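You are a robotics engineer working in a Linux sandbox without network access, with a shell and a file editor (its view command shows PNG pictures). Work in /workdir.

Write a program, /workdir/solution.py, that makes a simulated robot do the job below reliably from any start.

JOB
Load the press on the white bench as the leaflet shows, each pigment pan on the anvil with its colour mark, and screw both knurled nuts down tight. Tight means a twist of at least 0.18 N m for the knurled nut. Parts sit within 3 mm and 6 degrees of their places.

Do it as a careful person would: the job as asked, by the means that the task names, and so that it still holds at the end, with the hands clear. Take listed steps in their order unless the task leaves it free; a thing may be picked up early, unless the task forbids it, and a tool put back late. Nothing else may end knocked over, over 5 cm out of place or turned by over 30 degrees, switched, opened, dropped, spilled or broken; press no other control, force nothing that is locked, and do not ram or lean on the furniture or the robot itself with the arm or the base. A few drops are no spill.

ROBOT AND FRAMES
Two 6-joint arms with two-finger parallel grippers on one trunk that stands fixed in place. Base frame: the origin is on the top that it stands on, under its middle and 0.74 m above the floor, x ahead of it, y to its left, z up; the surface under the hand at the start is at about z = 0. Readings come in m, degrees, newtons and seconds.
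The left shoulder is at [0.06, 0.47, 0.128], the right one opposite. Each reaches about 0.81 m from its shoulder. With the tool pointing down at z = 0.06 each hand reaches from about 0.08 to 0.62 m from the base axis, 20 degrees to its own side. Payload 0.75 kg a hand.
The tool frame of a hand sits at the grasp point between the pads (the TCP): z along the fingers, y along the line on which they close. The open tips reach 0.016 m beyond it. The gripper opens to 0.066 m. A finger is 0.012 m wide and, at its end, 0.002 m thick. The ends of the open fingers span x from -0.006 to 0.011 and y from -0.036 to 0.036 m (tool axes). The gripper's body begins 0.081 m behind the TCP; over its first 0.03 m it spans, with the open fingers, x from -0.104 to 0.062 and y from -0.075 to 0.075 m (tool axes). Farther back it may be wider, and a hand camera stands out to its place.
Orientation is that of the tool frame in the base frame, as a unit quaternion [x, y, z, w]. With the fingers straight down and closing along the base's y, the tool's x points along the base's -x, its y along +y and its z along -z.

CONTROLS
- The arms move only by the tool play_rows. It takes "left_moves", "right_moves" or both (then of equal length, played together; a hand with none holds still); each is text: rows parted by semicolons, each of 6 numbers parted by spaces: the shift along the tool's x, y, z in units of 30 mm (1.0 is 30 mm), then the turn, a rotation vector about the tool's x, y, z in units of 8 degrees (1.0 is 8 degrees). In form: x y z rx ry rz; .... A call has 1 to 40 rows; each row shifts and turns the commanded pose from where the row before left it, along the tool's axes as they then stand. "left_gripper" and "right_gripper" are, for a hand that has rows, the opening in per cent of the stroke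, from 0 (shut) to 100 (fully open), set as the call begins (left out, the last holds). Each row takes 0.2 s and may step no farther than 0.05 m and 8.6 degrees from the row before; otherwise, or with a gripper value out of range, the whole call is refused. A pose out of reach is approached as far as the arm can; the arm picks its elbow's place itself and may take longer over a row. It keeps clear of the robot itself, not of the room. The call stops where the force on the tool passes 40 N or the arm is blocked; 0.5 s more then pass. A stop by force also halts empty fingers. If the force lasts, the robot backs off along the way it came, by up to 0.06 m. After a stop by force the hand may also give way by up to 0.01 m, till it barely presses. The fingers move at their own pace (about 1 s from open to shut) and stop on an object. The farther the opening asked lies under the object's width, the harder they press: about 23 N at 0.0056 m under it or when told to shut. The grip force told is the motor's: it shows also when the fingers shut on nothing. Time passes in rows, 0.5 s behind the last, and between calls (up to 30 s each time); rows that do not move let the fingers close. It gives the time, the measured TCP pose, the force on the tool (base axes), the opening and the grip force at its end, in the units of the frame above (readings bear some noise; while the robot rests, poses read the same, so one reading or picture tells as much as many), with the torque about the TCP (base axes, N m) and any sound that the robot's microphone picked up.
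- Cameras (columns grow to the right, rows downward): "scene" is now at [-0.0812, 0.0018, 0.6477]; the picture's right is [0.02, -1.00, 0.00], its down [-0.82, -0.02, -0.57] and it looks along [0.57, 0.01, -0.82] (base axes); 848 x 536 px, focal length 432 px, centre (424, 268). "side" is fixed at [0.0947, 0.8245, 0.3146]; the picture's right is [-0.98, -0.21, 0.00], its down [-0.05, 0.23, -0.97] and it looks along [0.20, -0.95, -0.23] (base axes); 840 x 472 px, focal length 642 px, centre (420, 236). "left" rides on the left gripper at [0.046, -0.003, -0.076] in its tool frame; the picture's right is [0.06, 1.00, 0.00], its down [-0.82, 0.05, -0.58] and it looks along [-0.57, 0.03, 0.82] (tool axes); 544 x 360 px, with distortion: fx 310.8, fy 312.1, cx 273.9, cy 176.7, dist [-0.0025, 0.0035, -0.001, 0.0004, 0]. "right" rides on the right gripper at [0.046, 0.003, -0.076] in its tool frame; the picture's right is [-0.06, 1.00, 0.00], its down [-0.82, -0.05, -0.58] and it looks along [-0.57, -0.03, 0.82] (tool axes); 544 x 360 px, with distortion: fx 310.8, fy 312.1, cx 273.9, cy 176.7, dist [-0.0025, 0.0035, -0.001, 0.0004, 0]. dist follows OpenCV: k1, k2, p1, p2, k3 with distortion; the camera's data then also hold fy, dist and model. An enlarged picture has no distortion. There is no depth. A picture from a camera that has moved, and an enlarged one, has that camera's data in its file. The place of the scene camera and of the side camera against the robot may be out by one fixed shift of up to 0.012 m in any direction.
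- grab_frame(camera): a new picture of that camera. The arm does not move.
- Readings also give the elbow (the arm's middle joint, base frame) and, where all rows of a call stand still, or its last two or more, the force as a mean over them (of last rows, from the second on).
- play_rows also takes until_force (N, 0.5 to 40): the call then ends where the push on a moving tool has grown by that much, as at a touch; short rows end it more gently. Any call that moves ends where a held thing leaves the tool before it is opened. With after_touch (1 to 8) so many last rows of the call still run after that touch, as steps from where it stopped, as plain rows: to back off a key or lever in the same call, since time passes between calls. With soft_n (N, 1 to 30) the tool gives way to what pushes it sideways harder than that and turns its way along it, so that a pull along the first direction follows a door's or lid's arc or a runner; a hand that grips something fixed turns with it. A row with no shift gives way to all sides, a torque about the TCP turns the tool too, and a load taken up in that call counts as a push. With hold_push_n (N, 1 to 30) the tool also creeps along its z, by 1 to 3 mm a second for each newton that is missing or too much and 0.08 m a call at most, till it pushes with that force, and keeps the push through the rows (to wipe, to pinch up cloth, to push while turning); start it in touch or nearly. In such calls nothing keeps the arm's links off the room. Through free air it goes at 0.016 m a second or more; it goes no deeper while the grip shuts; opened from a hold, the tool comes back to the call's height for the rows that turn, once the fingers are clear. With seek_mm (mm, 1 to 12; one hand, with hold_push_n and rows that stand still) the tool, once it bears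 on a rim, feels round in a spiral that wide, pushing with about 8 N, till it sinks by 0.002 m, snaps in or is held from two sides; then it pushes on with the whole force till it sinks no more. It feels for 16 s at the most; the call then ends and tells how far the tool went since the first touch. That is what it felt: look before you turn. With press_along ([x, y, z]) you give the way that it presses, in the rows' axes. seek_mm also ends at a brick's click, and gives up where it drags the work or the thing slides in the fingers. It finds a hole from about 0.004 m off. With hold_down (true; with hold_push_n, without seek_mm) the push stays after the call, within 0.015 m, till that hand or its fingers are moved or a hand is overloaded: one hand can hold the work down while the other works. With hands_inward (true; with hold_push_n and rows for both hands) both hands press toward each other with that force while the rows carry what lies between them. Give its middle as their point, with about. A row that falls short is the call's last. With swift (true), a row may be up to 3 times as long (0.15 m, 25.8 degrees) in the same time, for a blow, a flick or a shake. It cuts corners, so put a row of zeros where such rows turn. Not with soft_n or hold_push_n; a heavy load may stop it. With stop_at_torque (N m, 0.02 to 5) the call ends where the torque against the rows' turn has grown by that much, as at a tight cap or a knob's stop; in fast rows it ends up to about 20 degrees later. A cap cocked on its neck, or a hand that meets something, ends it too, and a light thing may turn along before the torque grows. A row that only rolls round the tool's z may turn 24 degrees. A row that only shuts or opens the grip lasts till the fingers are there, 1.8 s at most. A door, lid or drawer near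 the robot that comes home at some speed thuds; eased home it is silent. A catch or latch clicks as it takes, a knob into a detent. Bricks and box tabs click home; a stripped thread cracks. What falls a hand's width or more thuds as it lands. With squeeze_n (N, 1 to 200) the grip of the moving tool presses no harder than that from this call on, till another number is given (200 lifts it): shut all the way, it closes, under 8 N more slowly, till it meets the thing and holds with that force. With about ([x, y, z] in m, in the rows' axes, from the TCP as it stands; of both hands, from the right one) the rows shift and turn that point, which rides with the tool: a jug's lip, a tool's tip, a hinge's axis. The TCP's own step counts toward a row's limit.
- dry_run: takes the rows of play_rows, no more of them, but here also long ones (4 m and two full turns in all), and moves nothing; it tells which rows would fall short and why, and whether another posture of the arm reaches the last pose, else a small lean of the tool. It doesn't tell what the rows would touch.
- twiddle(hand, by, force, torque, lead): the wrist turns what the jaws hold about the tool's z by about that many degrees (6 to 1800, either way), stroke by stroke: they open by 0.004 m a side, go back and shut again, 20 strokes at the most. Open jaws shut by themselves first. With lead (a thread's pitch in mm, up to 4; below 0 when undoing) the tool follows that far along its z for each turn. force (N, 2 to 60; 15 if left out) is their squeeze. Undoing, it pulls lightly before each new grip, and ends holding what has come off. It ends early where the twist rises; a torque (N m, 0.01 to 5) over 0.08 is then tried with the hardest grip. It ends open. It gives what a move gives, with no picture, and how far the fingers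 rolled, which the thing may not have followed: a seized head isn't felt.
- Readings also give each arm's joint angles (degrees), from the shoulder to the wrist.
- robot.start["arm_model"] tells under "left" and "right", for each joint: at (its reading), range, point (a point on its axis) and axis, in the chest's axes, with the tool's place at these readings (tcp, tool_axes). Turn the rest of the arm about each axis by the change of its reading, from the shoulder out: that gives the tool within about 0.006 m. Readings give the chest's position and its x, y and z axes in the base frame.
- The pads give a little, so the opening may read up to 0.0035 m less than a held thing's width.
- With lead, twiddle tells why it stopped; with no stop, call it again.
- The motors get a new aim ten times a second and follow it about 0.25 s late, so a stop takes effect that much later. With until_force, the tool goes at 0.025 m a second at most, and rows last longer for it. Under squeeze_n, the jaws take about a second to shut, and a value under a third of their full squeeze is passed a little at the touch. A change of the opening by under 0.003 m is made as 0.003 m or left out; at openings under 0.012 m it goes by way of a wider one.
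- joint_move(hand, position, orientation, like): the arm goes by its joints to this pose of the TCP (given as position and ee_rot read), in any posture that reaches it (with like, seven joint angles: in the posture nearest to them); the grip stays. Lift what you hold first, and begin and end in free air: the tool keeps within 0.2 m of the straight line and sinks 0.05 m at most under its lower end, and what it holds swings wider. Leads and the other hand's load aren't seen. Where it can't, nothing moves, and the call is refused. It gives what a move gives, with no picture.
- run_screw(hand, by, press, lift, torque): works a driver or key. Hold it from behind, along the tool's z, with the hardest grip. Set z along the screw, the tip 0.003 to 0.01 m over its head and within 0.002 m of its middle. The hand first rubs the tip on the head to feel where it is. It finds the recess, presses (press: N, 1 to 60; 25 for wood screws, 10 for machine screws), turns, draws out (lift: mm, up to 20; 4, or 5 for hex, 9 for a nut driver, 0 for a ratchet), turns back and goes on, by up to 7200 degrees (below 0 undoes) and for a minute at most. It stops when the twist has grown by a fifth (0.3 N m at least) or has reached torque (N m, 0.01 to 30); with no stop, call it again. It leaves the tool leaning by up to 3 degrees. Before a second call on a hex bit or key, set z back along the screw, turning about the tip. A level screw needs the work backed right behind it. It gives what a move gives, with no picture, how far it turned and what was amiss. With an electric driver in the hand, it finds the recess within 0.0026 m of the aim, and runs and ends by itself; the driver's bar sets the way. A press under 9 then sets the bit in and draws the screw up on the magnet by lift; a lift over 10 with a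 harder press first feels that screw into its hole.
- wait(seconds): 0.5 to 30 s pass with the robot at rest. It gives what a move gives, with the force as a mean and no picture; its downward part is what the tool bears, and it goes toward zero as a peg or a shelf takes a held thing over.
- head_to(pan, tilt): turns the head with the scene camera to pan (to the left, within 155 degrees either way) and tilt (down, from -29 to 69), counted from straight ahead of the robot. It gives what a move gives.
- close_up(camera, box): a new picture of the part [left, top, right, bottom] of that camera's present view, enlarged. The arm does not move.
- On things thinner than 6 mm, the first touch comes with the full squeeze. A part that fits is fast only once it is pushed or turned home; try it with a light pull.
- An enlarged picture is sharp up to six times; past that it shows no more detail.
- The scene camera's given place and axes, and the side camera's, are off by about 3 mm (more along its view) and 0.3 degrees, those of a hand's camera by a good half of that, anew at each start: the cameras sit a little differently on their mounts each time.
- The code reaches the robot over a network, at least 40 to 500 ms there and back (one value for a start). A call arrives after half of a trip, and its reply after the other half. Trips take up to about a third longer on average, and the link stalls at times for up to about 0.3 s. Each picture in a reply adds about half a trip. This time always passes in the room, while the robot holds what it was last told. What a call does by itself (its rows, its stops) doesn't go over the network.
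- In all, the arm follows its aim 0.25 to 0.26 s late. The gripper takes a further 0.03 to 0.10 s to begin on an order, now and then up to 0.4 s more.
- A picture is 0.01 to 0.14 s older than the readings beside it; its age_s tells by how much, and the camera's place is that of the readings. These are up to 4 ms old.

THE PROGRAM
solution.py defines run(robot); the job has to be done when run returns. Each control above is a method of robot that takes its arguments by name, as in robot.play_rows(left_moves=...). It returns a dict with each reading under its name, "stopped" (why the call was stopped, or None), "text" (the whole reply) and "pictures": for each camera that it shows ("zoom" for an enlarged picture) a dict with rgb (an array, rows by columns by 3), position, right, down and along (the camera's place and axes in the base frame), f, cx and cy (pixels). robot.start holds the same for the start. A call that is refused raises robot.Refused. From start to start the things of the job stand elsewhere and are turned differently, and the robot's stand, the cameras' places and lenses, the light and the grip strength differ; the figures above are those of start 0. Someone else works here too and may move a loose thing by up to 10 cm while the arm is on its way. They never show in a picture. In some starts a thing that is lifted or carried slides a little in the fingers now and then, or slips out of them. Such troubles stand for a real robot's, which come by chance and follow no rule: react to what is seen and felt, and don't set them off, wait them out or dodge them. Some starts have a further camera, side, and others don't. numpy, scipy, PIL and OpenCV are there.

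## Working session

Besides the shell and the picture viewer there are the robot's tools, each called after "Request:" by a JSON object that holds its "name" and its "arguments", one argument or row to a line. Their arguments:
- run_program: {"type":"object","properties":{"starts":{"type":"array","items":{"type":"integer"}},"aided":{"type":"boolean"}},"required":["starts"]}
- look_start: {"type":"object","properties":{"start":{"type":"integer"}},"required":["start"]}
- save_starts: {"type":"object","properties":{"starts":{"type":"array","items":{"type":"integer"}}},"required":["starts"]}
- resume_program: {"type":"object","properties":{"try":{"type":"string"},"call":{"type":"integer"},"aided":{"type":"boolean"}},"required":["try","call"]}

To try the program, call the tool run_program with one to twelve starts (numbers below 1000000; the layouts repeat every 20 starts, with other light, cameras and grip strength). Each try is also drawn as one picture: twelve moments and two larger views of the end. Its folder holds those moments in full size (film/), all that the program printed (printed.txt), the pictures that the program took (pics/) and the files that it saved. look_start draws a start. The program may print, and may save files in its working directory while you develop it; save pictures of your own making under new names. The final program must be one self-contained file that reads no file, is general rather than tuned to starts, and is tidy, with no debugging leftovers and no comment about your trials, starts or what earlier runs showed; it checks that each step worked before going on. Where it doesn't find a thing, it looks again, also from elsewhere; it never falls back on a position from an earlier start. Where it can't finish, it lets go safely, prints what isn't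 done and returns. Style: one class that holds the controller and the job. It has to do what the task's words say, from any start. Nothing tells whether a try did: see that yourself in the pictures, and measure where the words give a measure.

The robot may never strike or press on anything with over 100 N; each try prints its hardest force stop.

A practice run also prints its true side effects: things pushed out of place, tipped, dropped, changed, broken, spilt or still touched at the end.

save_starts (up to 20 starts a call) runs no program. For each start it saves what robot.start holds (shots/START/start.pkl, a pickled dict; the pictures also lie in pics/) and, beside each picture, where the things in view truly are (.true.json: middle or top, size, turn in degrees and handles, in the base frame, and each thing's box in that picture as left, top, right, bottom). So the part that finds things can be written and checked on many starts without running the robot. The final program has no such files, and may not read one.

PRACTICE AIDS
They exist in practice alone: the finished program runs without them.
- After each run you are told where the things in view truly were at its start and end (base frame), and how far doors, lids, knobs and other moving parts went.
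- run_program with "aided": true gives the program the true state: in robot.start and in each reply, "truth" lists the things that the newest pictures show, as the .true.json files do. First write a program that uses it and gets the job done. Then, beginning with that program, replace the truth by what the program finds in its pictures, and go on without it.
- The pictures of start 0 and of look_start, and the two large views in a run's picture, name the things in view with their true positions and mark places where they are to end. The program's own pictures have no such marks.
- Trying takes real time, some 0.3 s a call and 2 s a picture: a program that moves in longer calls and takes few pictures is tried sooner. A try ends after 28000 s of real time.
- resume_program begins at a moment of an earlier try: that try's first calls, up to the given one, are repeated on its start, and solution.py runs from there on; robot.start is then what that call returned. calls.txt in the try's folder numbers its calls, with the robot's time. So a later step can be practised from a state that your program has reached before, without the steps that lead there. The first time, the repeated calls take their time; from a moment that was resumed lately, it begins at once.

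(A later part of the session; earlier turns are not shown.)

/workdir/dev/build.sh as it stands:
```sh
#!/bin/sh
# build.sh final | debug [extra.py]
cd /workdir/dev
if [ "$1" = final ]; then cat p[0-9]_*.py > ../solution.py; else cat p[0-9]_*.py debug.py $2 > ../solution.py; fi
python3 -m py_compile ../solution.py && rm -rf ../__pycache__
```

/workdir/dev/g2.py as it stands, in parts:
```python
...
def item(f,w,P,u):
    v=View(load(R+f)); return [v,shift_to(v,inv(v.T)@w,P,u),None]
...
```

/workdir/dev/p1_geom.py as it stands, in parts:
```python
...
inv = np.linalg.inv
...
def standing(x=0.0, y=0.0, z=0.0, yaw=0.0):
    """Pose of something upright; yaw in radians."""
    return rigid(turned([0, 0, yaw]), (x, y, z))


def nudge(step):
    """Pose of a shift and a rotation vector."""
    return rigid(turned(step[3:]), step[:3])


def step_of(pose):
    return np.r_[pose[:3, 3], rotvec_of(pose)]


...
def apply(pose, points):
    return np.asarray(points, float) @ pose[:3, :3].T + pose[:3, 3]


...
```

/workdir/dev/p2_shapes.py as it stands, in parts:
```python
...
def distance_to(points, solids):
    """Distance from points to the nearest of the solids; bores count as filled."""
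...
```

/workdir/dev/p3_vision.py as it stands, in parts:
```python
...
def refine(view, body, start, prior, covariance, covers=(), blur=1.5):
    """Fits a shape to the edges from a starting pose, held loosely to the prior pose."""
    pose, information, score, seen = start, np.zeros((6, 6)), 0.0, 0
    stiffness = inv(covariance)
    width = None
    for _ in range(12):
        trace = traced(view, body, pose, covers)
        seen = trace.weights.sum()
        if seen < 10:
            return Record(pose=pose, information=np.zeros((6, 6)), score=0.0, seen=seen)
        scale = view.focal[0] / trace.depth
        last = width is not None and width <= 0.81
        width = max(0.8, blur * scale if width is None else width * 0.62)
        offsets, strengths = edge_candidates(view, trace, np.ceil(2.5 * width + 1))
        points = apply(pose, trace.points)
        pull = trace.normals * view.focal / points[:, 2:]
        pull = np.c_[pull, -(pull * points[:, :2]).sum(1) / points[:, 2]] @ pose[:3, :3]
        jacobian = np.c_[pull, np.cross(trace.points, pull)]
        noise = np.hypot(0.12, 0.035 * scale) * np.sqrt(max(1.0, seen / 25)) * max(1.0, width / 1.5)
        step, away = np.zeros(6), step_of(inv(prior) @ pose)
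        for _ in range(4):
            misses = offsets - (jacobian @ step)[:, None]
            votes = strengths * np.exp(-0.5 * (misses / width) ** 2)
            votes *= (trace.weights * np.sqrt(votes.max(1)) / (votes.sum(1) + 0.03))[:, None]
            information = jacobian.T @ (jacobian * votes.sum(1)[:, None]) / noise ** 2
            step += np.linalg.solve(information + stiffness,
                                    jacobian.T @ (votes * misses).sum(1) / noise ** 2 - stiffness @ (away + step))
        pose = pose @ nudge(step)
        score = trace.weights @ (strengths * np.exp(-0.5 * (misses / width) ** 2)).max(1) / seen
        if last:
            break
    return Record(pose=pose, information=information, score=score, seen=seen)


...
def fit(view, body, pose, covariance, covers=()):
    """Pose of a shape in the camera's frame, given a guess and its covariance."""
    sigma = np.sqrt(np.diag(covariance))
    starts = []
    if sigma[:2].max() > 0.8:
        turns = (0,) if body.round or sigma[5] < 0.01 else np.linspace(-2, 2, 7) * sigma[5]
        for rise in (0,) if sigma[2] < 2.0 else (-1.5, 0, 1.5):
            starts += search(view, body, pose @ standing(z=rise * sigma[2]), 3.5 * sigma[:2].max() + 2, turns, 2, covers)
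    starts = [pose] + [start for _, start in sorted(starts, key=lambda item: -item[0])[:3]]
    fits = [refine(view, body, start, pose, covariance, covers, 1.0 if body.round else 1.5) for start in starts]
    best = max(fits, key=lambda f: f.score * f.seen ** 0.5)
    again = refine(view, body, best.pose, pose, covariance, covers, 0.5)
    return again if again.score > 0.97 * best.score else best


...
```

```bash
cd /workdir/dev; sed -n 330,650p p5_class.py; cat p9_run.py debug.py offline.py dv.py truth.py mont.py
```

```text
            self.let_go(arm)
            raise Lost(thing)

    def sightings(self, camera, view, kind):
        """Everything in a picture that looks like a part of this kind, as its score, pose and colour."""
        body, expected, eye = SHAPES[kind], PARTS[kind], self.where(camera)
        ray = eye[:3, :3] @ np.r_[(view.size / 2 - view.centre) / view.focal, 1]
        middle = eye[:3, 3] - ray * eye[2, 3] / ray[2]
        turns = (0,) if body.round else np.radians(np.arange(0, 360 if kind == "press" else 180, 2.5))
        white = np.percentile(view.rgb.reshape(-1, 3), 85, axis=0)
        found = []
        for _, pose in search(view, body, inv(eye) @ standing(middle[0], middle[1], expected.foot), 290, turns,
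                              7 if body.round else 2):
            for _ in range(2):
                match = refine(view, body, pose, pose, spread(3, 5, 1, 3))
                pose = match.pose
            colour, mottle = colour_at(view, pose, expected.face)
            whole = match.seen / shown(body, body.edges, pose, ())[:, 10].sum()
            if match.score > 0.45 and whole > 0.7 and expected.shade in shades(colour / white, mottle):
                ray = (eye @ pose)[:3, 3] - eye[:3, 3]
                place = eye[:3, 3] + ray * (expected.foot - eye[2, 3]) / ray[2]
                found.append(Record(score=match.score * min(whole, 1), pose=standing(*place, yaw_of(eye @ pose)),
                                    colour=colour / white, view=view, camera=camera))
        return found

    def viewpoints(self):
        """Sets of pictures of the bench: first from the head, then from each hand."""
        for arm in self.arms:
            self.park(arm)
        for pan, tilt in ((0, 58), (8, 63)):
            self.note(self.robot.head_to(pan=pan, tilt=tilt))
            wide = make_view(self.robot.grab_frame(camera="scene")["pictures"]["scene"])
            self.follow(self.head, wide.pose)
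            self.bench = Record(view=wide, eye=self.head.pose)
            yield [(self.head, self.enlarged("scene", wide, self.head, [(x, y, 10) for x in (90, 520) for y in ys]))
                   for ys in SURVEY_STRIPS]
        for arm in self.arms:
            side = np.sign(arm.links.shoulder[1])
            for x, y in ((230, 330), (230, 150), (120, 230), (200, 20)):
                self.travel(arm, standing(x, y * side, 190, -0.3 * side) @ holding(0, -10), FULL_OPENING)
                yield [(arm.camera, self.hand_view(arm))]
            self.park(arm)

    def is_taken(self, kind, pose):
        """Whether a known thing already stands there."""
        points = apply(pose, [(0, 0, 0)] if SHAPES[kind].round else [(x, 0, 0) for x in (-70, 0, 70)])
        for thing in self.things:
            local = apply(inv(self.where(thing)), points)
            local[:, 2] = thing.body.solids[0].low + 1
            if distance_to(local, thing.body.solids).max() < 3:
                return True
        return False

    def survey(self):
        """Finds the press and all parts that are not known."""
        for pictures in self.viewpoints():
            for kind in PARTS:
                if self.lacking(kind):
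                    found = [each for camera, view in pictures for each in self.sightings(camera, view, kind)]
                    for each in sorted(found, key=lambda s: -s.score):
                        if self.lacking(kind) and not self.is_taken(kind, each.pose):
                            self.adopt(kind, each)
            if not any(self.lacking(kind) for kind in PARTS):
                return
        raise Setback("not found: " + ", ".join(PARTS[kind].name for kind in PARTS if self.lacking(kind)))

    def lacking(self, kind):
        return max(1, sum(step[0] == kind for step in STEPS)) > sum(thing.kind == kind for thing in self.things)

    def adopt(self, kind, sighting):
        on_bench = kind == "press"
        thing = self.new_frame(sighting.pose, None, spread(10, 0.2 if on_bench else 1.5, 0.1 if on_bench else 0.4, 3),
                               kind=kind, body=SHAPES[kind], part=PARTS[kind], hue=hue_of(sighting.colour), slot=None)
        self.things.append(thing)
        self.sees(sighting.camera, sighting.view, thing)
        if kind == "press":
            for other in self.things:
                if other.slot is not None:
                    other.parent = thing
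            self.press, view = thing, sighting.view
            white = np.percentile(view.rgb.reshape(-1, 3), 85, axis=0)
            pose = inv(self.where(sighting.camera)) @ thing.pose
            for x in ANVILS:
                points = [(x + dx, MARK_Y + dy, BASE_TOP) for dx in range(-10, 11, 4) for dy in (-2, 0, 2)]
                self.marks.setdefault(x, hue_of(colour_at(view, pose, points)[0] / white))

    def forget(self, thing):
        self.things = [other for other in self.things if other is not thing]

    # ------------------------------------------------------------ planning

    def clearance(self, tool, opening, ignored):
        points = apply(tool, hand_points(round(opening)))
        lowest, best = points[:, 2].min(), 40.0
        for body, pose in [(t.body, self.where(t)) for t in self.things if t is not ignored] + [(TRUNK, np.eye(4))]:
            solids = [s for s in body.solids if s.high + pose[2, 3] > lowest + 0.5]
            if solids and norm(pose[:2, 3] - tool[:2, 3]) < body.radius + 190:
                near = points[points[:, 2] < pose[2, 3] + body.height + best]
                best = min(best, distance_to(apply(inv(pose), near), solids).min())
        return best

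    def awkwardness(self, arm, tool, thing):
        """What speaks against holding a thing with the tool there."""
        read = self.as_read(arm, tool)
        bend, pitch, roll = posture(arm.links, read)
        _, high_pitch, high_roll = posture(arm.links, within_reach(arm.links, raised(read, 150 - read[2, 3]), EASY_BEND))
        if (bend < LEAST_BEND + 3 or bend > 155 or pitch < 20 or max(pitch, high_pitch) > 122
                or max(abs(roll), abs(high_roll), abs(np.degrees(swivel(arm.links, tool)))) > 163):
            return np.inf
        opening = thing.part.width + SPARE_OPENING
        gap = min(self.clearance(self.comfortable(arm, raised(tool, h)) if h else tool, opening, thing)
                  for h in ((0, 35, 70) if bend < 50 else (0,)))
        return (max(0, 56 - bend) / 14) ** 2 + (abs(roll) / 220) ** 2 + (8 / gap) ** 2 if gap > 1.5 else np.inf

    def stance(self, arm, thing, place, grip):
        """The best of the poses in which the thing can be held at a place, as its cost and the thing's pose."""
        turns = np.arange(0, 2 * np.pi, np.pi / (12 if thing.body.round else 1))
        poses = [place @ standing(yaw=turn) for turn in turns]
        return min(((self.awkwardness(arm, pose @ grip, thing), pose) for pose in poses), key=lambda item: item[0])

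    def carry_plan(self, thing, source, target, arms):
        """The best way for one hand to take a thing from one place to another."""
        best = Record(cost=np.inf)
        for lean in (0, 8, -8, 16, -16, 24, -24):
            for arm in arms:
                cost, grip = (lean / 14) ** 2 + 0.2 * (lean < 0), holding(thing.part.grip, lean)
                if cost < best.cost:
                    cost += self.stance(arm, thing, target, grip)[0]
                if cost < best.cost:
                    more, pose = self.stance(arm, thing, source, grip)
                    if cost + more < best.cost:
                        best = Record(cost=cost + more, arm=arm, grip=grip, turn=yaw_of(inv(source) @ pose))
        return best

    def is_bare(self, points):
        """Whether the bench's own top shows at all of these points."""
        view = self.bench.view
        white = np.percentile(view.rgb.reshape(-1, 3), 75, axis=0)
        rgb = lookup(view.rgb, project(view, apply(inv(self.bench.eye), points))[None])[0] / white
        return bool((rgb.min(1) > 0.4).all() and (rgb.max(1) < 1.22 * rgb.min(1)).all())

    def resting_places(self, thing):
        """Free places on the bench where one hand can leave a thing for the other, the roomiest first."""
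        half = (thing.body.radius + 12, thing.part.width / 2 + 20)
        outline_ = np.array([(x, y, 0) for x in np.linspace(-half[0], half[0], 15)
                             for y in np.linspace(-half[1], half[1], 5)])
        found = []
        for x in range(130, 300, 20):
            for y in range(-100, 101, 25):
                for yaw in (0,) if thing.body.round else np.radians((0, 45, 90, 135)):
                    place = standing(x, y, 0, yaw)
                    points = apply(place, outline_)
                    room = min(distance_to(apply(inv(self.where(t)), points + (0, 0, 12)), t.body.solids).min()
                               for t in self.things if t is not thing)
                    room = min(room, norm(points, axis=1).min() - 65)
                    if room > 10 and self.is_bare(points):
                        found.append((min(room, 50) - 0.15 * (x + abs(y)), place))
        return [place for _, place in sorted(found, key=lambda item: -item[0])[:4]]

    def plan(self, thing, slot):
        """The next carry of a thing: to its place on the press, or to where the other hand takes it over."""
        source, target = self.where(thing), self.slot_pose(thing, slot, thing.part.release)
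        best = self.carry_plan(thing, source, target, self.arms)
        best.rest = None
        lowest = best.cost - (0.5 if thing.kind == "nut" else 3.5)
        for place in self.resting_places(thing) if lowest > 0.8 else ():
            first = self.carry_plan(thing, source, place, self.arms)
            if first.cost < lowest:
                second = self.carry_plan(thing, place, target, self.arms)
                if first.cost + second.cost < lowest:
                    best, best.rest, lowest = first, place, first.cost + second.cost - 0.3
        if best.cost == np.inf:
            raise Setback(f"no hand can bring the {thing.part.name} to its place")
        return best

    def slot_pose(self, thing, slot, height):
        return self.press.pose @ standing(slot, 0, height)

    # ------------------------------------------------------------ handling

    def pick(self, arm, thing, grip, turn):
        self.attach_turned(thing, turn)
        opening = thing.part.width + SPARE_OPENING
        self.travel(arm, raised(self.where(thing) @ grip, 50 + thing.body.height - thing.part.grip), opening)
        self.loosen(thing, spread(2, 0.3, 0.1, 1))
        self.look(arm, thing)
        above = thing.body.height - thing.part.grip + 7 if thing.kind != "plunger" else 12
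        self.settle(arm, raised(self.where(thing) @ grip, above), 1.5, 2.0)
        self.look(arm, thing, close=thing.body.round)
        self.settle(arm, self.where(thing) @ grip, 0.8, 0.5 if thing.part.grip < 4 else 1.2)
        self.set_grip(arm, 0)
        pose = inv(arm.pose) @ self.where(thing)
        pose[1, 3] = 0
        self.attach(thing, arm, pose, spread(0.6, 0.6, 1.0, 1.5))
        arm.held, thing.slot = thing, None
        self.check_hold(arm)
        self.rise(arm, 35)
        self.check_hold(arm)

    def attach_turned(self, thing, turn):
        thing.pose = thing.pose @ standing(yaw=turn)

    def let_go(self, arm, opening=None):
        thing, arm.held = arm.held, None
        self.attach(thing, None, self.where(thing), spread(1.5, 1.5, 2, 2))
        if opening:
            self.set_grip(arm, opening)

    def hold_at(self, arm, place):
        """The tool's pose that puts the held thing at a place."""
        return place @ inv(arm.held.pose)

    def put_on_bench(self, arm, place):
        thing = arm.held
        cost, place = self.stance(arm, thing, place, inv(thing.pose))
        if cost == np.inf:
            raise Setback(f"the {thing.part.name} cannot be put down")
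        self.travel(arm, raised(self.hold_at(arm, place), 45))
        view = self.hand_view(arm)
        self.measure_held(arm, view)
        for other in self.things:
            if other is not thing:
                self.sees(arm.camera, view, other)
        self.settle(arm, raised(self.hold_at(arm, place), 14), 3, 2)
        self.lower(arm, raised(self.hold_at(arm, place), -12), 2.5)
        self.let_go(arm, thing.part.width + SPARE_OPENING)
        self.attach(thing, None, standing(*self.where(thing)[:2, 3], 0, yaw_of(thing.pose)), spread(3, 0.3, 0.2, 2))
        self.rise(arm, 45)
        self.look(arm, thing)

    def put_on_press(self, arm, slot):
        thing = arm.held
        cost, place = self.stance(arm, thing, self.slot_pose(thing, slot, thing.part.release), inv(thing.pose))
        if cost == np.inf:
            raise Setback(f"the {thing.part.name} cannot be held at its place")
        turn = yaw_of(inv(self.press.pose) @ place)

        def goal(height, back=0.0, side=0.0):
            return self.hold_at(arm, self.press.pose @ standing(slot, 0, height, turn) @ standing(back, side))

        entry, yaw = thing.part.entry, 2.0 if thing.body.round else 0.25
        if thing.body.round:
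            self.travel(arm, goal(POST_TOP + 26, 14 * (entry > 50)))
            self.look(arm, self.press)
            if entry < 50:
                self.settle(arm, self.comfortable(arm, goal(entry + 32)), 3, 3)
                self.look(arm, self.press)
        else:
            self.travel(arm, goal(POST_TOP + 24, 0, 32))
            self.look(arm, self.press)
            for side in (32, -32):
                self.settle(arm, goal(POST_TOP + 7, 0, side), 3, 2)
                self.look(arm, self.press)
        self.settle(arm, goal(entry + 4), 1.0, 1.2, 2 * yaw)
        if thing.body.round:
            self.look(arm, self.press)
        self.settle(arm, goal(entry + 2.5), thing.part.slack, 1.2, yaw)
        left = self.lower(arm, goal(thing.part.release), 2.5 if thing.body.round else 3.5)
        return left

    def release(self, arm, slot):
        thing = arm.held
        turn = yaw_of(inv(self.press.pose) @ self.where(thing))
        self.let_go(arm, thing.part.width + SPARE_OPENING)
        self.attach(thing, self.press, standing(slot, 0, thing.part.seat, turn), spread(1.5, 1.5, 3, 1))
        thing.slot = slot
        self.rise(arm, 30)
        self.look(arm, self.press)

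    def is_seated(self, thing):
        offset = thing.pose[:3, 3] - (thing.slot, 0, thing.part.seat)
        return norm(offset[:2]) < 1.9 and abs(offset[2]) < 2.2 and tilt_of(thing.pose) < 4.5

    def choose(self, kind, slot):
        loose = [thing for thing in self.things if thing.kind == kind and (kind, thing.slot) not in self.done]
        if kind != "pan":
            return min(loose, key=lambda thing: norm(self.where(thing)[:2, 3] - self.press.pose[:2, 3]))
        slots = [slot] + [x for x in ANVILS if x != slot and (kind, x) not in self.done]
        return min(permutations(loose), key=lambda pans: sum(wrapped(pan.hue - self.marks[x]) ** 2
                                                             for pan, x in zip(pans, slots)))[0]

    def install(self, kind, slot):
        for _ in range(6):
            try:
                thing = self.choose(kind, slot)
                plan = self.plan(thing, slot)
                arm = plan.arm
                for other in self.arms:
                    if other is not arm:
                        self.park(other)
                self.pick(arm, thing, plan.grip, plan.turn)
                if plan.rest is not None:
                    self.put_on_bench(arm, plan.rest)
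                    continue
                self.put_on_press(arm, slot)
                if kind == "nut":
                    return self.screw(arm, slot)
                self.release(arm, slot)
                if self.is_seated(thing):
                    return
            except Lost as loss:
                self.forget(loss.thing)
                self.survey()
        raise Setback(f"the {PARTS[kind].name} does not sit")

    def screw(self, arm, slot):
        raise Setback("nut")

    def work(self):
        try:
            for arm in self.arms:
                self.park(arm)
                self.find_fingers(arm)
            self.survey()
            for step in STEPS:
                self.install(*step)
                self.done.append(step)
        except Setback as setback:
            print("Not finished:", setback)


def run(robot):
    PressLoader(robot).work()


import time, pickle, traceback, os
np.set_printoptions(precision=1, suppress=True, linewidth=200)
LOG = open('log.txt', 'w')
def dg(s): return np.r_[s[:3], np.degrees(s[3:])]
class Counting:
    def __init__(s, r): s.r = r; s.n = 0; s.t = 0; s.start = r.start; s.Refused = r.Refused
    def __getattr__(s, k):
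        def f(**a):
            s.n += 1; x = getattr(s.r, k)(**a); s.t = x.get('time_s', s.t); s.last = x
            extra = [q for q in x if not any(w in q for w in ('_position', '_ee_rot', '_force', '_torque', '_grip_width', '_joint', '_elbow', 'chest', 'head pan', 'joints allow', 'time_s', 'text', 'pictures', 'stopped', 'taken', 'truth'))]
            if x.get('stopped') or extra: L('!!', k, x.get('stopped'), {q: x[q] for q in extra})
            return x
        return f
def L(*a): print('%d/%.0f' % (R.n, R.t), *a, file=LOG, flush=True)
_fit = fit
def fit(*a):
    global LASTFIT
    LASTFIT = _fit(*a); return LASTFIT
class Debug(PressLoader):
    pic = None
    def flush(s):
        if s.pic is not None: cv2.imwrite('o%04d.jpg' % s.pic[0], s.pic[2][..., ::-1]); s.pic = None
    def observe(s, camera, view, frame, body, covers=(), least=0.4):
        guess, _, cov = s.relation(camera, frame)
        ok = super().observe(camera, view, frame, body, covers, least); f = LASTFIT
        if s.pic is None or s.pic[1] is not view:
            s.flush(); im = np.clip((view.rgb / 255) ** 0.75 * 255, 0, 255).astype(np.uint8); s.pic = (R.n, view, cv2.resize(im, None, fx=1.5, fy=1.5, interpolation=cv2.INTER_CUBIC))
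        for u in (traced(view, body, f.pose, covers).pixels + .5) * 1.5 - .5:
            cv2.circle(s.pic[2], (int(u[0] * 16), int(u[1] * 16)), 13, (0, 255, 255) if ok else (255, 0, 0), -1, cv2.LINE_AA, 4)
        if f.seen >= 10: L('   see', getattr(frame, 'kind', 'fingers'), 'ok' if ok else 'NO', '%.2f/%d' % (f.score, f.seen), dg(step_of(inv(guess) @ f.pose)), 'sd', dg(np.sqrt(np.diag(cov))), 'post', dg(np.sqrt(np.diag(inv(inv(cov) + f.information)))).round(2).tolist())
        return ok
    def move(s, arm, poses, opening=None, **o):
        r = super().move(arm, poses, opening, **o)
        L('      mv', len(poses), 'z%.1f' % poses[-1][2, 3], 'miss', dg(s.miss(arm, poses[-1])), 'bias', dg(arm.bias), 'F', np.array(R.last[arm.name + '_force']), 'w%.1f' % arm.opening, 'post', posture(arm.links, arm.reading).round())
        return r
    def look(s, arm, thing, close=False):
        L('  look', thing.kind, close)
        v = super().look(arm, thing, close); L('  err', dg(twist_between(arm.reading, arm.pose)), 'held', None if not arm.held else dg(step_of(arm.held.pose @ holding(arm.held.part.grip, 0)))); return v
    def plan(s, thing, slot):
        t = time.time(); p = super().plan(thing, slot)
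        L('PLAN', thing.kind, slot, p.arm.name, 'cost %.1f' % p.cost, 'lean %.0f' % np.degrees(np.arcsin(p.grip[0, 2])), 'rest', None if p.rest is None else p.rest[:2, 3], '%.1fs' % (time.time() - t)); return p
    def is_seated(s, thing):
        r = super().is_seated(thing); L('SEATED', thing.kind, r, thing.pose[:3, 3] - (thing.slot, 0, thing.part.seat), 'tilt %.1f' % tilt_of(thing.pose)); return r
    def survey(s):
        L('SURVEY')
        try: super().survey()
        finally: L('found', [(t.kind, s.where(t)[:3, 3].round().astype(int).tolist()) for t in s.things], 'head', dg(twist_between(s.head.reading, s.head.pose)))
    def install(s, kind, slot):
        s.flush(); L('STEP', kind, slot)
        pickle.dump({k: v for k, v in s.__dict__.items() if k != 'robot'}, open('state%04d.pkl' % R.n, 'wb')) if kind in SAVE else None
        return super().install(kind, slot)
SAVE = ('plate', 'nut')
def wrap(name):
    def f(s, *a, **k):
        L(' ' + name, *[x for x in a if isinstance(x, (int, float, str))])
        try: r = getattr(PressLoader, name)(s, *a, **k)
        except Setback as e: L(' ' + name, 'RAISED', e); raise
        if isinstance(r, (int, float)): L(' ' + name, '-> %.1f' % r)
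        return r
    setattr(Debug, name, f)
for _n in WRAP if 'WRAP' in globals() else 'pick put_on_bench put_on_press release settle lower screw travel set_grip'.split(): wrap(_n)
def run(robot):
    global R
    R = Counting(robot); d = Debug(R)
    try: d.work()
    finally: d.flush(); L('END')
from dv import *
class Fake:
    Refused=RuntimeError
    def __init__(s,n):
        s.start=pickle.load(open(f'../shots/{n}/start.pkl','rb')); s.z=sorted(glob.glob(f'../runs/008_start{n}/pics/00?_zoom.png')); s.w=sorted(glob.glob(f'../runs/008_start{n}/pics/00?_scene.png'))[-1]; s.k=0
    def head_to(s,**k): return s.start
    def grab_frame(s,camera): return {'pictures':{camera:load(s.w[:-4]) if camera=='scene' else s.start['pictures'][camera]}}
    def close_up(s,**k): s.k+=1; return {'pictures':{'zoom':load(s.z[(s.k-1)%3][:-4])}}
if __name__=='__main__':
  for n in map(int,sys.argv[1:]):
    d=PressLoader(Fake(n))
    for a in d.arms: a.parked=True; m=a.camera.pose; d.find_fingers(a); print('mount',dg(twist_between(m,a.camera.pose)))
    t=time.time(); d.survey(); print(n,'%.1fs'%(time.time()-t),[(t.kind,d.where(t)[:3,3].round().astype(int).tolist()) for t in d.things],dg(twist_between(d.head.reading,d.head.pose)))
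    for kind,slot in STEPS:
        th=d.choose(kind,slot); t=time.time(); p=d.plan(th,slot); o='%s %d: %s %.1f lean %.0f'%(kind,slot,p.arm.name,p.cost,np.degrees(np.arcsin(p.grip[0,2])))
        if p.rest is not None:
            th.pose=p.rest; o+=' rest %s'%p.rest[:2,3]; p=d.plan(th,slot); o+=' %s %.1f lean %.0f %s'%(p.arm.name,p.cost,np.degrees(np.arcsin(p.grip[0,2])),p.rest)
        print('  ',o,'%.1fs'%(time.time()-t))
        d.attach(th,d.press,standing(slot,0,th.part.seat),spread(1,1,1,1)); th.slot=slot; d.done.append((kind,slot))
import os,json,pickle,glob,sys,time
D=os.path.dirname(os.path.abspath(__file__))
exec(''.join(open(f).read() for f in sorted(glob.glob(D+'/p[0-9]_*.py'))))
from PIL import Image
np.set_printoptions(precision=2, suppress=True, linewidth=200)
def load(f):
    d=json.load(open(f+'.json')); d['rgb']=np.array(Image.open(f+'.png').convert('RGB')); return d
def draw(v,items,sc=1,text=''):
    im=v.rgb.astype(np.uint8).copy(); edge=v.free-cv2.erode(v.free,np.ones((3,3))); im[edge>0]=(255,0,0)
    im=cv2.resize(im,None,fx=sc,fy=sc,interpolation=cv2.INTER_CUBIC if sc>1 else cv2.INTER_AREA)
    for k,(body,pose,covers) in enumerate(items):
        for u in (traced(v,body,pose,covers).pixels+.5)*sc-.5: cv2.circle(im,(int(u[0]*16),int(u[1]*16)),12,[(0,255,255),(255,255,0),(0,255,0)][k%3],-1,cv2.LINE_AA,4)
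    cv2.putText(im,text,(3,14),0,0.45,(255,255,0),1)
    return im
def tile(ims,cols,out):
    H=max(i.shape[0] for i in ims);W=max(i.shape[1] for i in ims); m=np.zeros((H*((len(ims)+cols-1)//cols),W*cols,3),np.uint8)
    for k,i in enumerate(ims): m[H*(k//cols):H*(k//cols)+i.shape[0],W*(k%cols):W*(k%cols)+i.shape[1]]=i
    Image.fromarray(m).save(out)
def dg(s): return np.r_[s[:3],np.degrees(s[3:])]
import json,glob,numpy as np,pickle
def truth(n):
    T=[]
    for f in sorted(glob.glob(f'/workdir/shots/{n%20}/pics/*.true.json')):
        d=json.load(open(f))
        for t in (d if isinstance(d,list) else d['things']):
            if not any(u['name']==t['name'] and u['centre']==t['centre'] for u in T): T.append(t)
    return T
import sys
from PIL import Image, ImageDraw
def mont(files,out,cols=3,w=None):
    ims=[Image.open(f).convert('RGB') for f in files]
    if w: ims=[i.resize((w,int(i.height*w/i.width))) for i in ims]
    W=max(i.width for i in ims);H=max(i.height for i in ims)
    m=Image.new('RGB',(W*min(cols,len(ims)),H*((len(ims)+cols-1)//cols)))
    for k,i in enumerate(ims):
        ImageDraw.Draw(i).text((3,3),files[k].split('/')[-1],fill=(255,255,0))
        m.paste(i,(W*(k%cols),H*(k//cols)))
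    m.save(out)
if __name__=='__main__':
    mont(sys.argv[4:],sys.argv[1],int(sys.argv[2]),int(sys.argv[3]) or None)
```

View /workdir/start0/pics/000_scene.png

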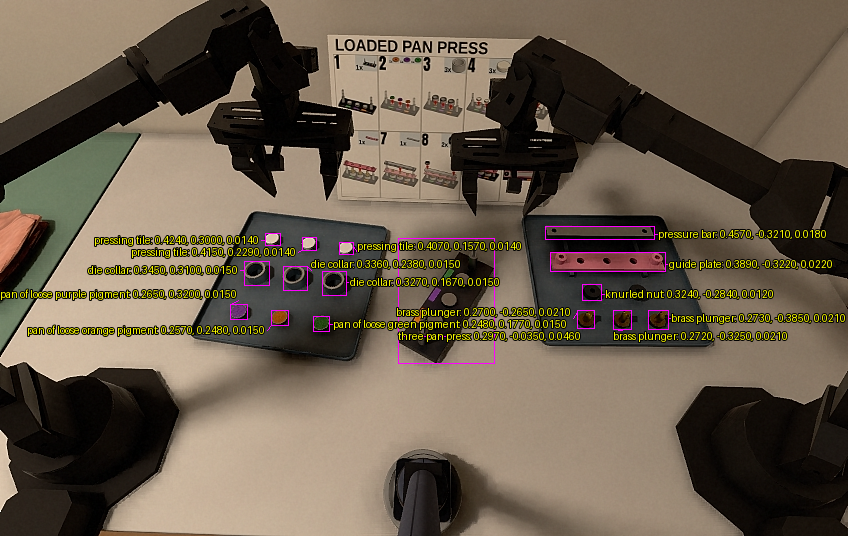

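```bash
cd /workdir/dev; python3 - <<'E'
import re
s=open('p3_vision.py').read()
s=s.replace("""    if sigma[:2].max() > 0.8:
        turns""","""    if not body.solids:
        starts = [(0, pose @ standing(x * sigma[0], y * sigma[1])) for x, y in ((-1.5, 0), (1.5, 0), (0, 1.5), (0, -1.5))]
    elif sigma[:2].max() > 0.8:
        turns""")
s=s.replace("sorted(starts, key=lambda item: -item[0])[:3]]","sorted(starts, key=lambda item: -item[0])[:4]]")
open('p3_vision.py','w').write(s)
E
time python3 offline.py 16 8
```

```text
mount [ 0.45 -0.87 -0.55  0.66 -0.24  0.21]
mount [-2.21 -0.54  0.84 -0.18 -0.76  0.14]
16 21.0s [('press', [351, -75, 0]), ('plate', [396, -374, 14]), ('bar', [441, -301, 12]), ('collar', [345, 210, 2]), ('collar', [347, 283, 3]), ('collar', [343, 138, 2]), ('pan', [265, 213, 11]), ('pan', [263, 141, 10]), ('pan', [271, 288, 4]), ('plunger', [262, -378, 5]), ('plunger', [256, -319, 5]), ('plunger', [250, -259, 5]), ('tile', [417, 134, 16]), ('tile', [422, 277, 16]), ('tile', [419, 205, 16]), ('nut', [314, -354, 3]), ('nut', [305, -273, 5])] [ 2.47 -0.8   3.23 -0.17  0.38  0.02]
   pan -48: left 0.1 lean 0 rest [150.   0.] right 0.6 lean 0 None 1.2s
   pan 0: left 3.7 lean 16 0.1sTraceback (most recent call last):
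  File "/workdir/dev/offline.py", line 15, in <module>
    th=d.choose(kind,slot); t=time.time(); p=d.plan(th,slot); o='%s %d: %s %.1f lean %.0f'%(kind,slot,p.arm.name,p.cost,np.degrees(np.arcsin(p.grip[0,2])))
                                             ~~~~~~^^^^^^^^^
  File "<string>", line 1049, in plan
  File "<string>", line 1014, in carry_plan
  File "<string>", line 1005, in stance
  File "<string>", line 1005, in <genexpr>
  File "<string>", line 997, in awkwardness
  File "<string>", line 997, in <genexpr>
  File "<string>", line 985, in clearance
    return umr_minimum(a, axis, None, out, keepdims, initial, where)
ValueError: zero-size array to reduction operation minimum which has no identity

real	0m23.342s
user	0m21.691s
sys	0m0.726s
```

```bash
cd /workdir/dev; python3 - <<'E'
s=open('p3_vision.py').read()
old=s[s.index("        jacobian = np.c_[pull, np.cross(trace.points, pull)]"):s.index("        score = trace.weights @")]
new='''        jacobian = np.c_[pull, np.cross(trace.points, pull), np.ones(len(pull))]
        noise = np.hypot(0.12, 0.035 * scale) * np.sqrt(max(1.0, seen / 25)) * max(1.0, width / 1.5)
        stiffness[6, 6] = np.hypot(0.15, 0.05 * scale) ** -2
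        step, away = np.zeros(7), np.r_[step_of(inv(prior) @ pose), 0]
        for _ in range(4):
            misses = offsets - (jacobian @ step)[:, None]
            votes = strengths * np.exp(-0.5 * (misses / width) ** 2)
            votes *= (trace.weights * np.sqrt(votes.max(1)) / (votes.sum(1) + 0.03))[:, None]
            normal = jacobian.T @ (jacobian * votes.sum(1)[:, None]) / noise ** 2
            step += np.linalg.solve(normal + stiffness,
                                    jacobian.T @ (votes * misses).sum(1) / noise ** 2 - stiffness @ (away + step))
        information = normal[:6, :6] - np.outer(normal[6, :6], normal[6, :6]) / (normal[6, 6] + stiffness[6, 6])
        pose = pose @ nudge(step[:6])
'''
s=s.replace(old,new).replace("    stiffness = inv(covariance)\n","    stiffness = np.pad(inv(covariance), (0, 1))\n")
s=s.replace('''"""Fits a shape to the edges from a starting pose, held loosely to the prior pose."""''','''"""Fits a shape to the edges, held loosely to the prior pose; a seventh unknown lets all edges lie a bit outward."""''')
open('p3_vision.py','w').write(s)
s=open('p5_class.py').read()
s=s.replace("best = min(best, distance_to(apply(inv(pose), near), solids).min())","best = distance_to(apply(inv(pose), near), solids).min(initial=best)")
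open('p5_class.py','w').write(s)
E
time python3 offline.py 16 8 0
```

```text
mount [ 0.32 -0.85 -0.19  0.66 -0.18  0.22]
mount [-2.39 -0.67  1.48 -0.21 -0.7   0.07]
16 21.5s [('press', [351, -76, 0]), ('plate', [396, -373, 15]), ('bar', [440, -301, 13]), ('collar', [345, 210, 3]), ('collar', [347, 282, 3]), ('collar', [343, 138, 1]), ('pan', [263, 212, 13]), ('pan', [261, 140, 13]), ('pan', [266, 284, 12]), ('plunger', [262, -378, 5]), ('plunger', [257, -319, 5]), ('plunger', [251, -259, 5]), ('tile', [421, 135, 11]), ('tile', [425, 279, 11]), ('tile', [423, 207, 11]), ('nut', [313, -353, 5]), ('nut', [305, -274, 5])] [ 1.76 -1.45  2.26 -0.16  0.3   0.04]
   pan -48: left 0.1 lean 0 rest [150.   0.] right 0.6 lean 0 None 1.2s
   pan 0: left 3.7 lean 24 0.2s
   pan 48: left 0.1 lean 0 rest [150.   0.] right 0.4 lean 0 None 1.1s
   collar -48: left 2.9 lean 16 0.1s
   collar 0: left 3.9 lean 24 0.2s
   collar 48: left 0.1 lean 0 rest [150.   0.] right 0.3 lean 0 None 0.9s
   tile -48: left 4.1 lean 16 0.2s
   tile 0: left 3.4 lean 24 0.2s
   tile 48: left 0.1 lean 0 rest [150.   0.] right 0.3 lean 0 None 0.9s
   plunger -48: right 0.3 lean 0 0.1s
   plunger 0: right 0.2 lean 0 0.0s
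   plunger 48: right 0.3 lean 0 0.0s
   plate 0: right 1.0 lean 0 0.0s
   bar 0: right 0.3 lean 0 0.0s
   nut -86: right 0.1 lean 0 0.0s
   nut 86: right 0.7 lean 8 0.1s
mount [ 0.44  1.21  1.78  0.44 -0.15  0.14]
mount [ 0.23  0.19  0.6  -0.41 -0.11 -0.26]
8 19.9s [('press', [306, 111, 0]), ('plate', [372, -238, 15]), ('bar', [440, -240, 13]), ('collar', [320, 359, 2]), ('collar', [327, 286, 2]), ('collar', [313, 431, 3]), ('pan', [239, 349, 13]), ('pan', [233, 422, 12]), ('pan', [246, 277, 13]), ('plunger', [255, -297, 5]), ('plunger', [255, -237, 5]), ('plunger', [256, -178, 5]), ('tile', [399, 365, 11]), ('tile', [392, 437, 11]), ('tile', [405, 293, 11]), ('nut', [308, -278, 5]), ('nut', [308, -198, 5])] [ 0.   -3.11  3.99  0.33 -0.04  0.02]
   pan -48: left 0.5 lean 0 0.0s
   pan 0: left 0.2 lean 0 0.0s
   pan 48: left 0.3 lean 0 0.0s
   collar -48: left 0.3 lean 0 0.0s
   collar 0: left 0.2 lean 0 0.0s
   collar 48: left 0.2 lean 0 0.0s
   tile -48: left 0.2 lean 0 0.0s
   tile 0: left 0.1 lean 0 0.0s
   tile 48: left 0.2 lean 0 0.0s
   plunger -48: right 0.1 lean 0 rest [150.   0.] left 0.2 lean 0 None 0.9s
   plunger 0: right 3.9 lean 24 0.1s
   plunger 48: right 0.1 lean 0 rest [150.   0.] left 0.2 lean 0 None 0.9s
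   plate 0: right 0.2 lean 0 rest [150. -50.] left 0.3 lean 0 None 1.1s
   bar 0: right 0.2 lean 0 rest [150. -50.] left 0.1 lean 0 None 1.2s
   nut -86: right 0.1 lean 0 rest [150.   0.] left 0.1 lean 0 None 0.9s
   nut 86: right 0.1 lean 0 rest [150.   0.] left 0.3 lean 0 None 1.1s
mount [-1.23 -0.16  0.71  0.29 -0.14  0.06]
mount [-0.09 -1.2   2.21 -0.28 -0.34  0.11]
0 21.0s [('press', [296, -33, 0]), ('plate', [386, -320, 13]), ('bar', [455, -320, 12]), ('collar', [330, 169, 2]), ('collar', [339, 240, 2]), ('collar', [349, 312, 2]), ('pan', [259, 250, 13]), ('pan', [249, 178, 13]), ('pan', [268, 321, 12]), ('plunger', [270, -382, 4]), ('plunger', [270, -323, 3]), ('plunger', [268, -262, 5]), ('tile', [407, 158, 11]), ('tile', [427, 301, 10]), ('tile', [417, 229, 11]), ('nut', [323, -361, 4]), ('nut', [321, -281, 5])] [-2.22 -1.28  3.7   0.03 -0.27  0.01]
   pan -48: left 1.8 lean 16 0.1s
   pan 0: left 0.5 lean 8 0.1s
   pan 48: left 0.5 lean 0 0.1s
   collar -48: left 1.8 lean 16 0.1s
   collar 0: left 0.7 lean 8 0.1s
   collar 48: left 0.3 lean 0 0.0s
   tile -48: left 1.9 lean 16 0.1s
   tile 0: left 0.5 lean 8 0.1s
   tile 48: left 0.2 lean 0 0.0s
   plunger -48: right 0.4 lean 0 0.0s
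   plunger 0: right 0.2 lean 0 0.0s
   plunger 48: right 0.3 lean 0 0.1s
   plate 0: right 0.6 lean 0 0.0s
   bar 0: right 0.3 lean 0 0.0s
   nut -86: right 0.1 lean 0 0.0s
   nut 86: right 0.1 lean 0 0.0s
real	1m17.102s
user	1m13.168s
sys	0m1.764s
```

```bash
cd /workdir/dev; ./build.sh debug
```

```text
(no output)
```

Request:
{"name": "run_program", "arguments": {
  "starts": [5]
}}

```text
start 5: the program ran to its end; ended at 287 s after 127 calls; force stops 4, the hardest at 40 N; side effects: pr base is still touched; pr purple is still touched; picture: runs/009_start5/film.png
truly, at the start (base frame, m): three pan press middle [0.22, 0.0, 0.046], turned -17.0 degrees; pan of loose green pigment middle [0.266, 0.186, 0.015], turned -88.0 degrees; die collar middle [0.342, 0.332, 0.015], turned -88.0 degrees; pressing tile middle [0.422, 0.335, 0.014], turned -88.0 degrees; brass plunger middle [0.262, -0.19, 0.021], turned -90.0 degrees; pan of loose purple pigment middle [0.262, 0.33, 0.015], turned -88.0 degrees; die collar middle [0.344, 0.26, 0.015], turned -88.0 degrees; pressing tile middle [0.424, 0.263, 0.014], turned -88.0 degrees; brass plunger middle [0.262, -0.25, 0.021], turned -90.0 degrees; pan of loose orange pigment middle [0.264, 0.258, 0.015], turned -88.0 degrees; die collar middle [0.346, 0.188, 0.015], turned -88.0 degrees; pressing tile middle [0.426, 0.191, 0.014], turned -88.0 degrees; brass plunger middle [0.262, -0.31, 0.021], turned -90.0 degrees; guide plate middle [0.379, -0.25, 0.022], turned -90.0 degrees; pressure bar middle [0.447, -0.25, 0.018], turned -90.0 degrees; knurled nut middle [0.315, -0.21, 0.012], turned -90.0 degrees
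truly, at the end (base frame, m): three pan press middle [0.219, 0.017, 0.112], turned 34.0 degrees; pan of loose green pigment middle [0.178, -0.006, 0.088], turned 39.0 degrees; die collar middle [0.342, 0.332, 0.015], turned -88.0 degrees; pressing tile middle [0.422, 0.335, 0.014], turned -88.0 degrees; brass plunger middle [0.262, -0.19, 0.021], turned -90.0 degrees; pan of loose purple pigment middle [0.217, 0.021, 0.092], turned -27.0 degrees; die collar middle [0.344, 0.26, 0.015], turned -88.0 degrees; pressing tile middle [0.424, 0.263, 0.014], turned -88.0 degrees; brass plunger middle [0.262, -0.25, 0.021], turned -90.0 degrees; pan of loose orange pigment middle [0.264, 0.258, 0.015], turned -88.0 degrees; die collar middle [0.346, 0.188, 0.015], turned -88.0 degrees; pressing tile middle [0.426, 0.191, 0.014], turned -88.0 degrees; brass plunger middle [0.262, -0.31, 0.021], turned -90.0 degrees; guide plate middle [0.379, -0.25, 0.022], turned -90.0 degrees; pressure bar middle [0.447, -0.25, 0.018], turned -90.0 degrees; knurled nut middle [0.315, -0.21, 0.012], turned -90.0 degrees
Not finished: the left arm is stopped on its way
```

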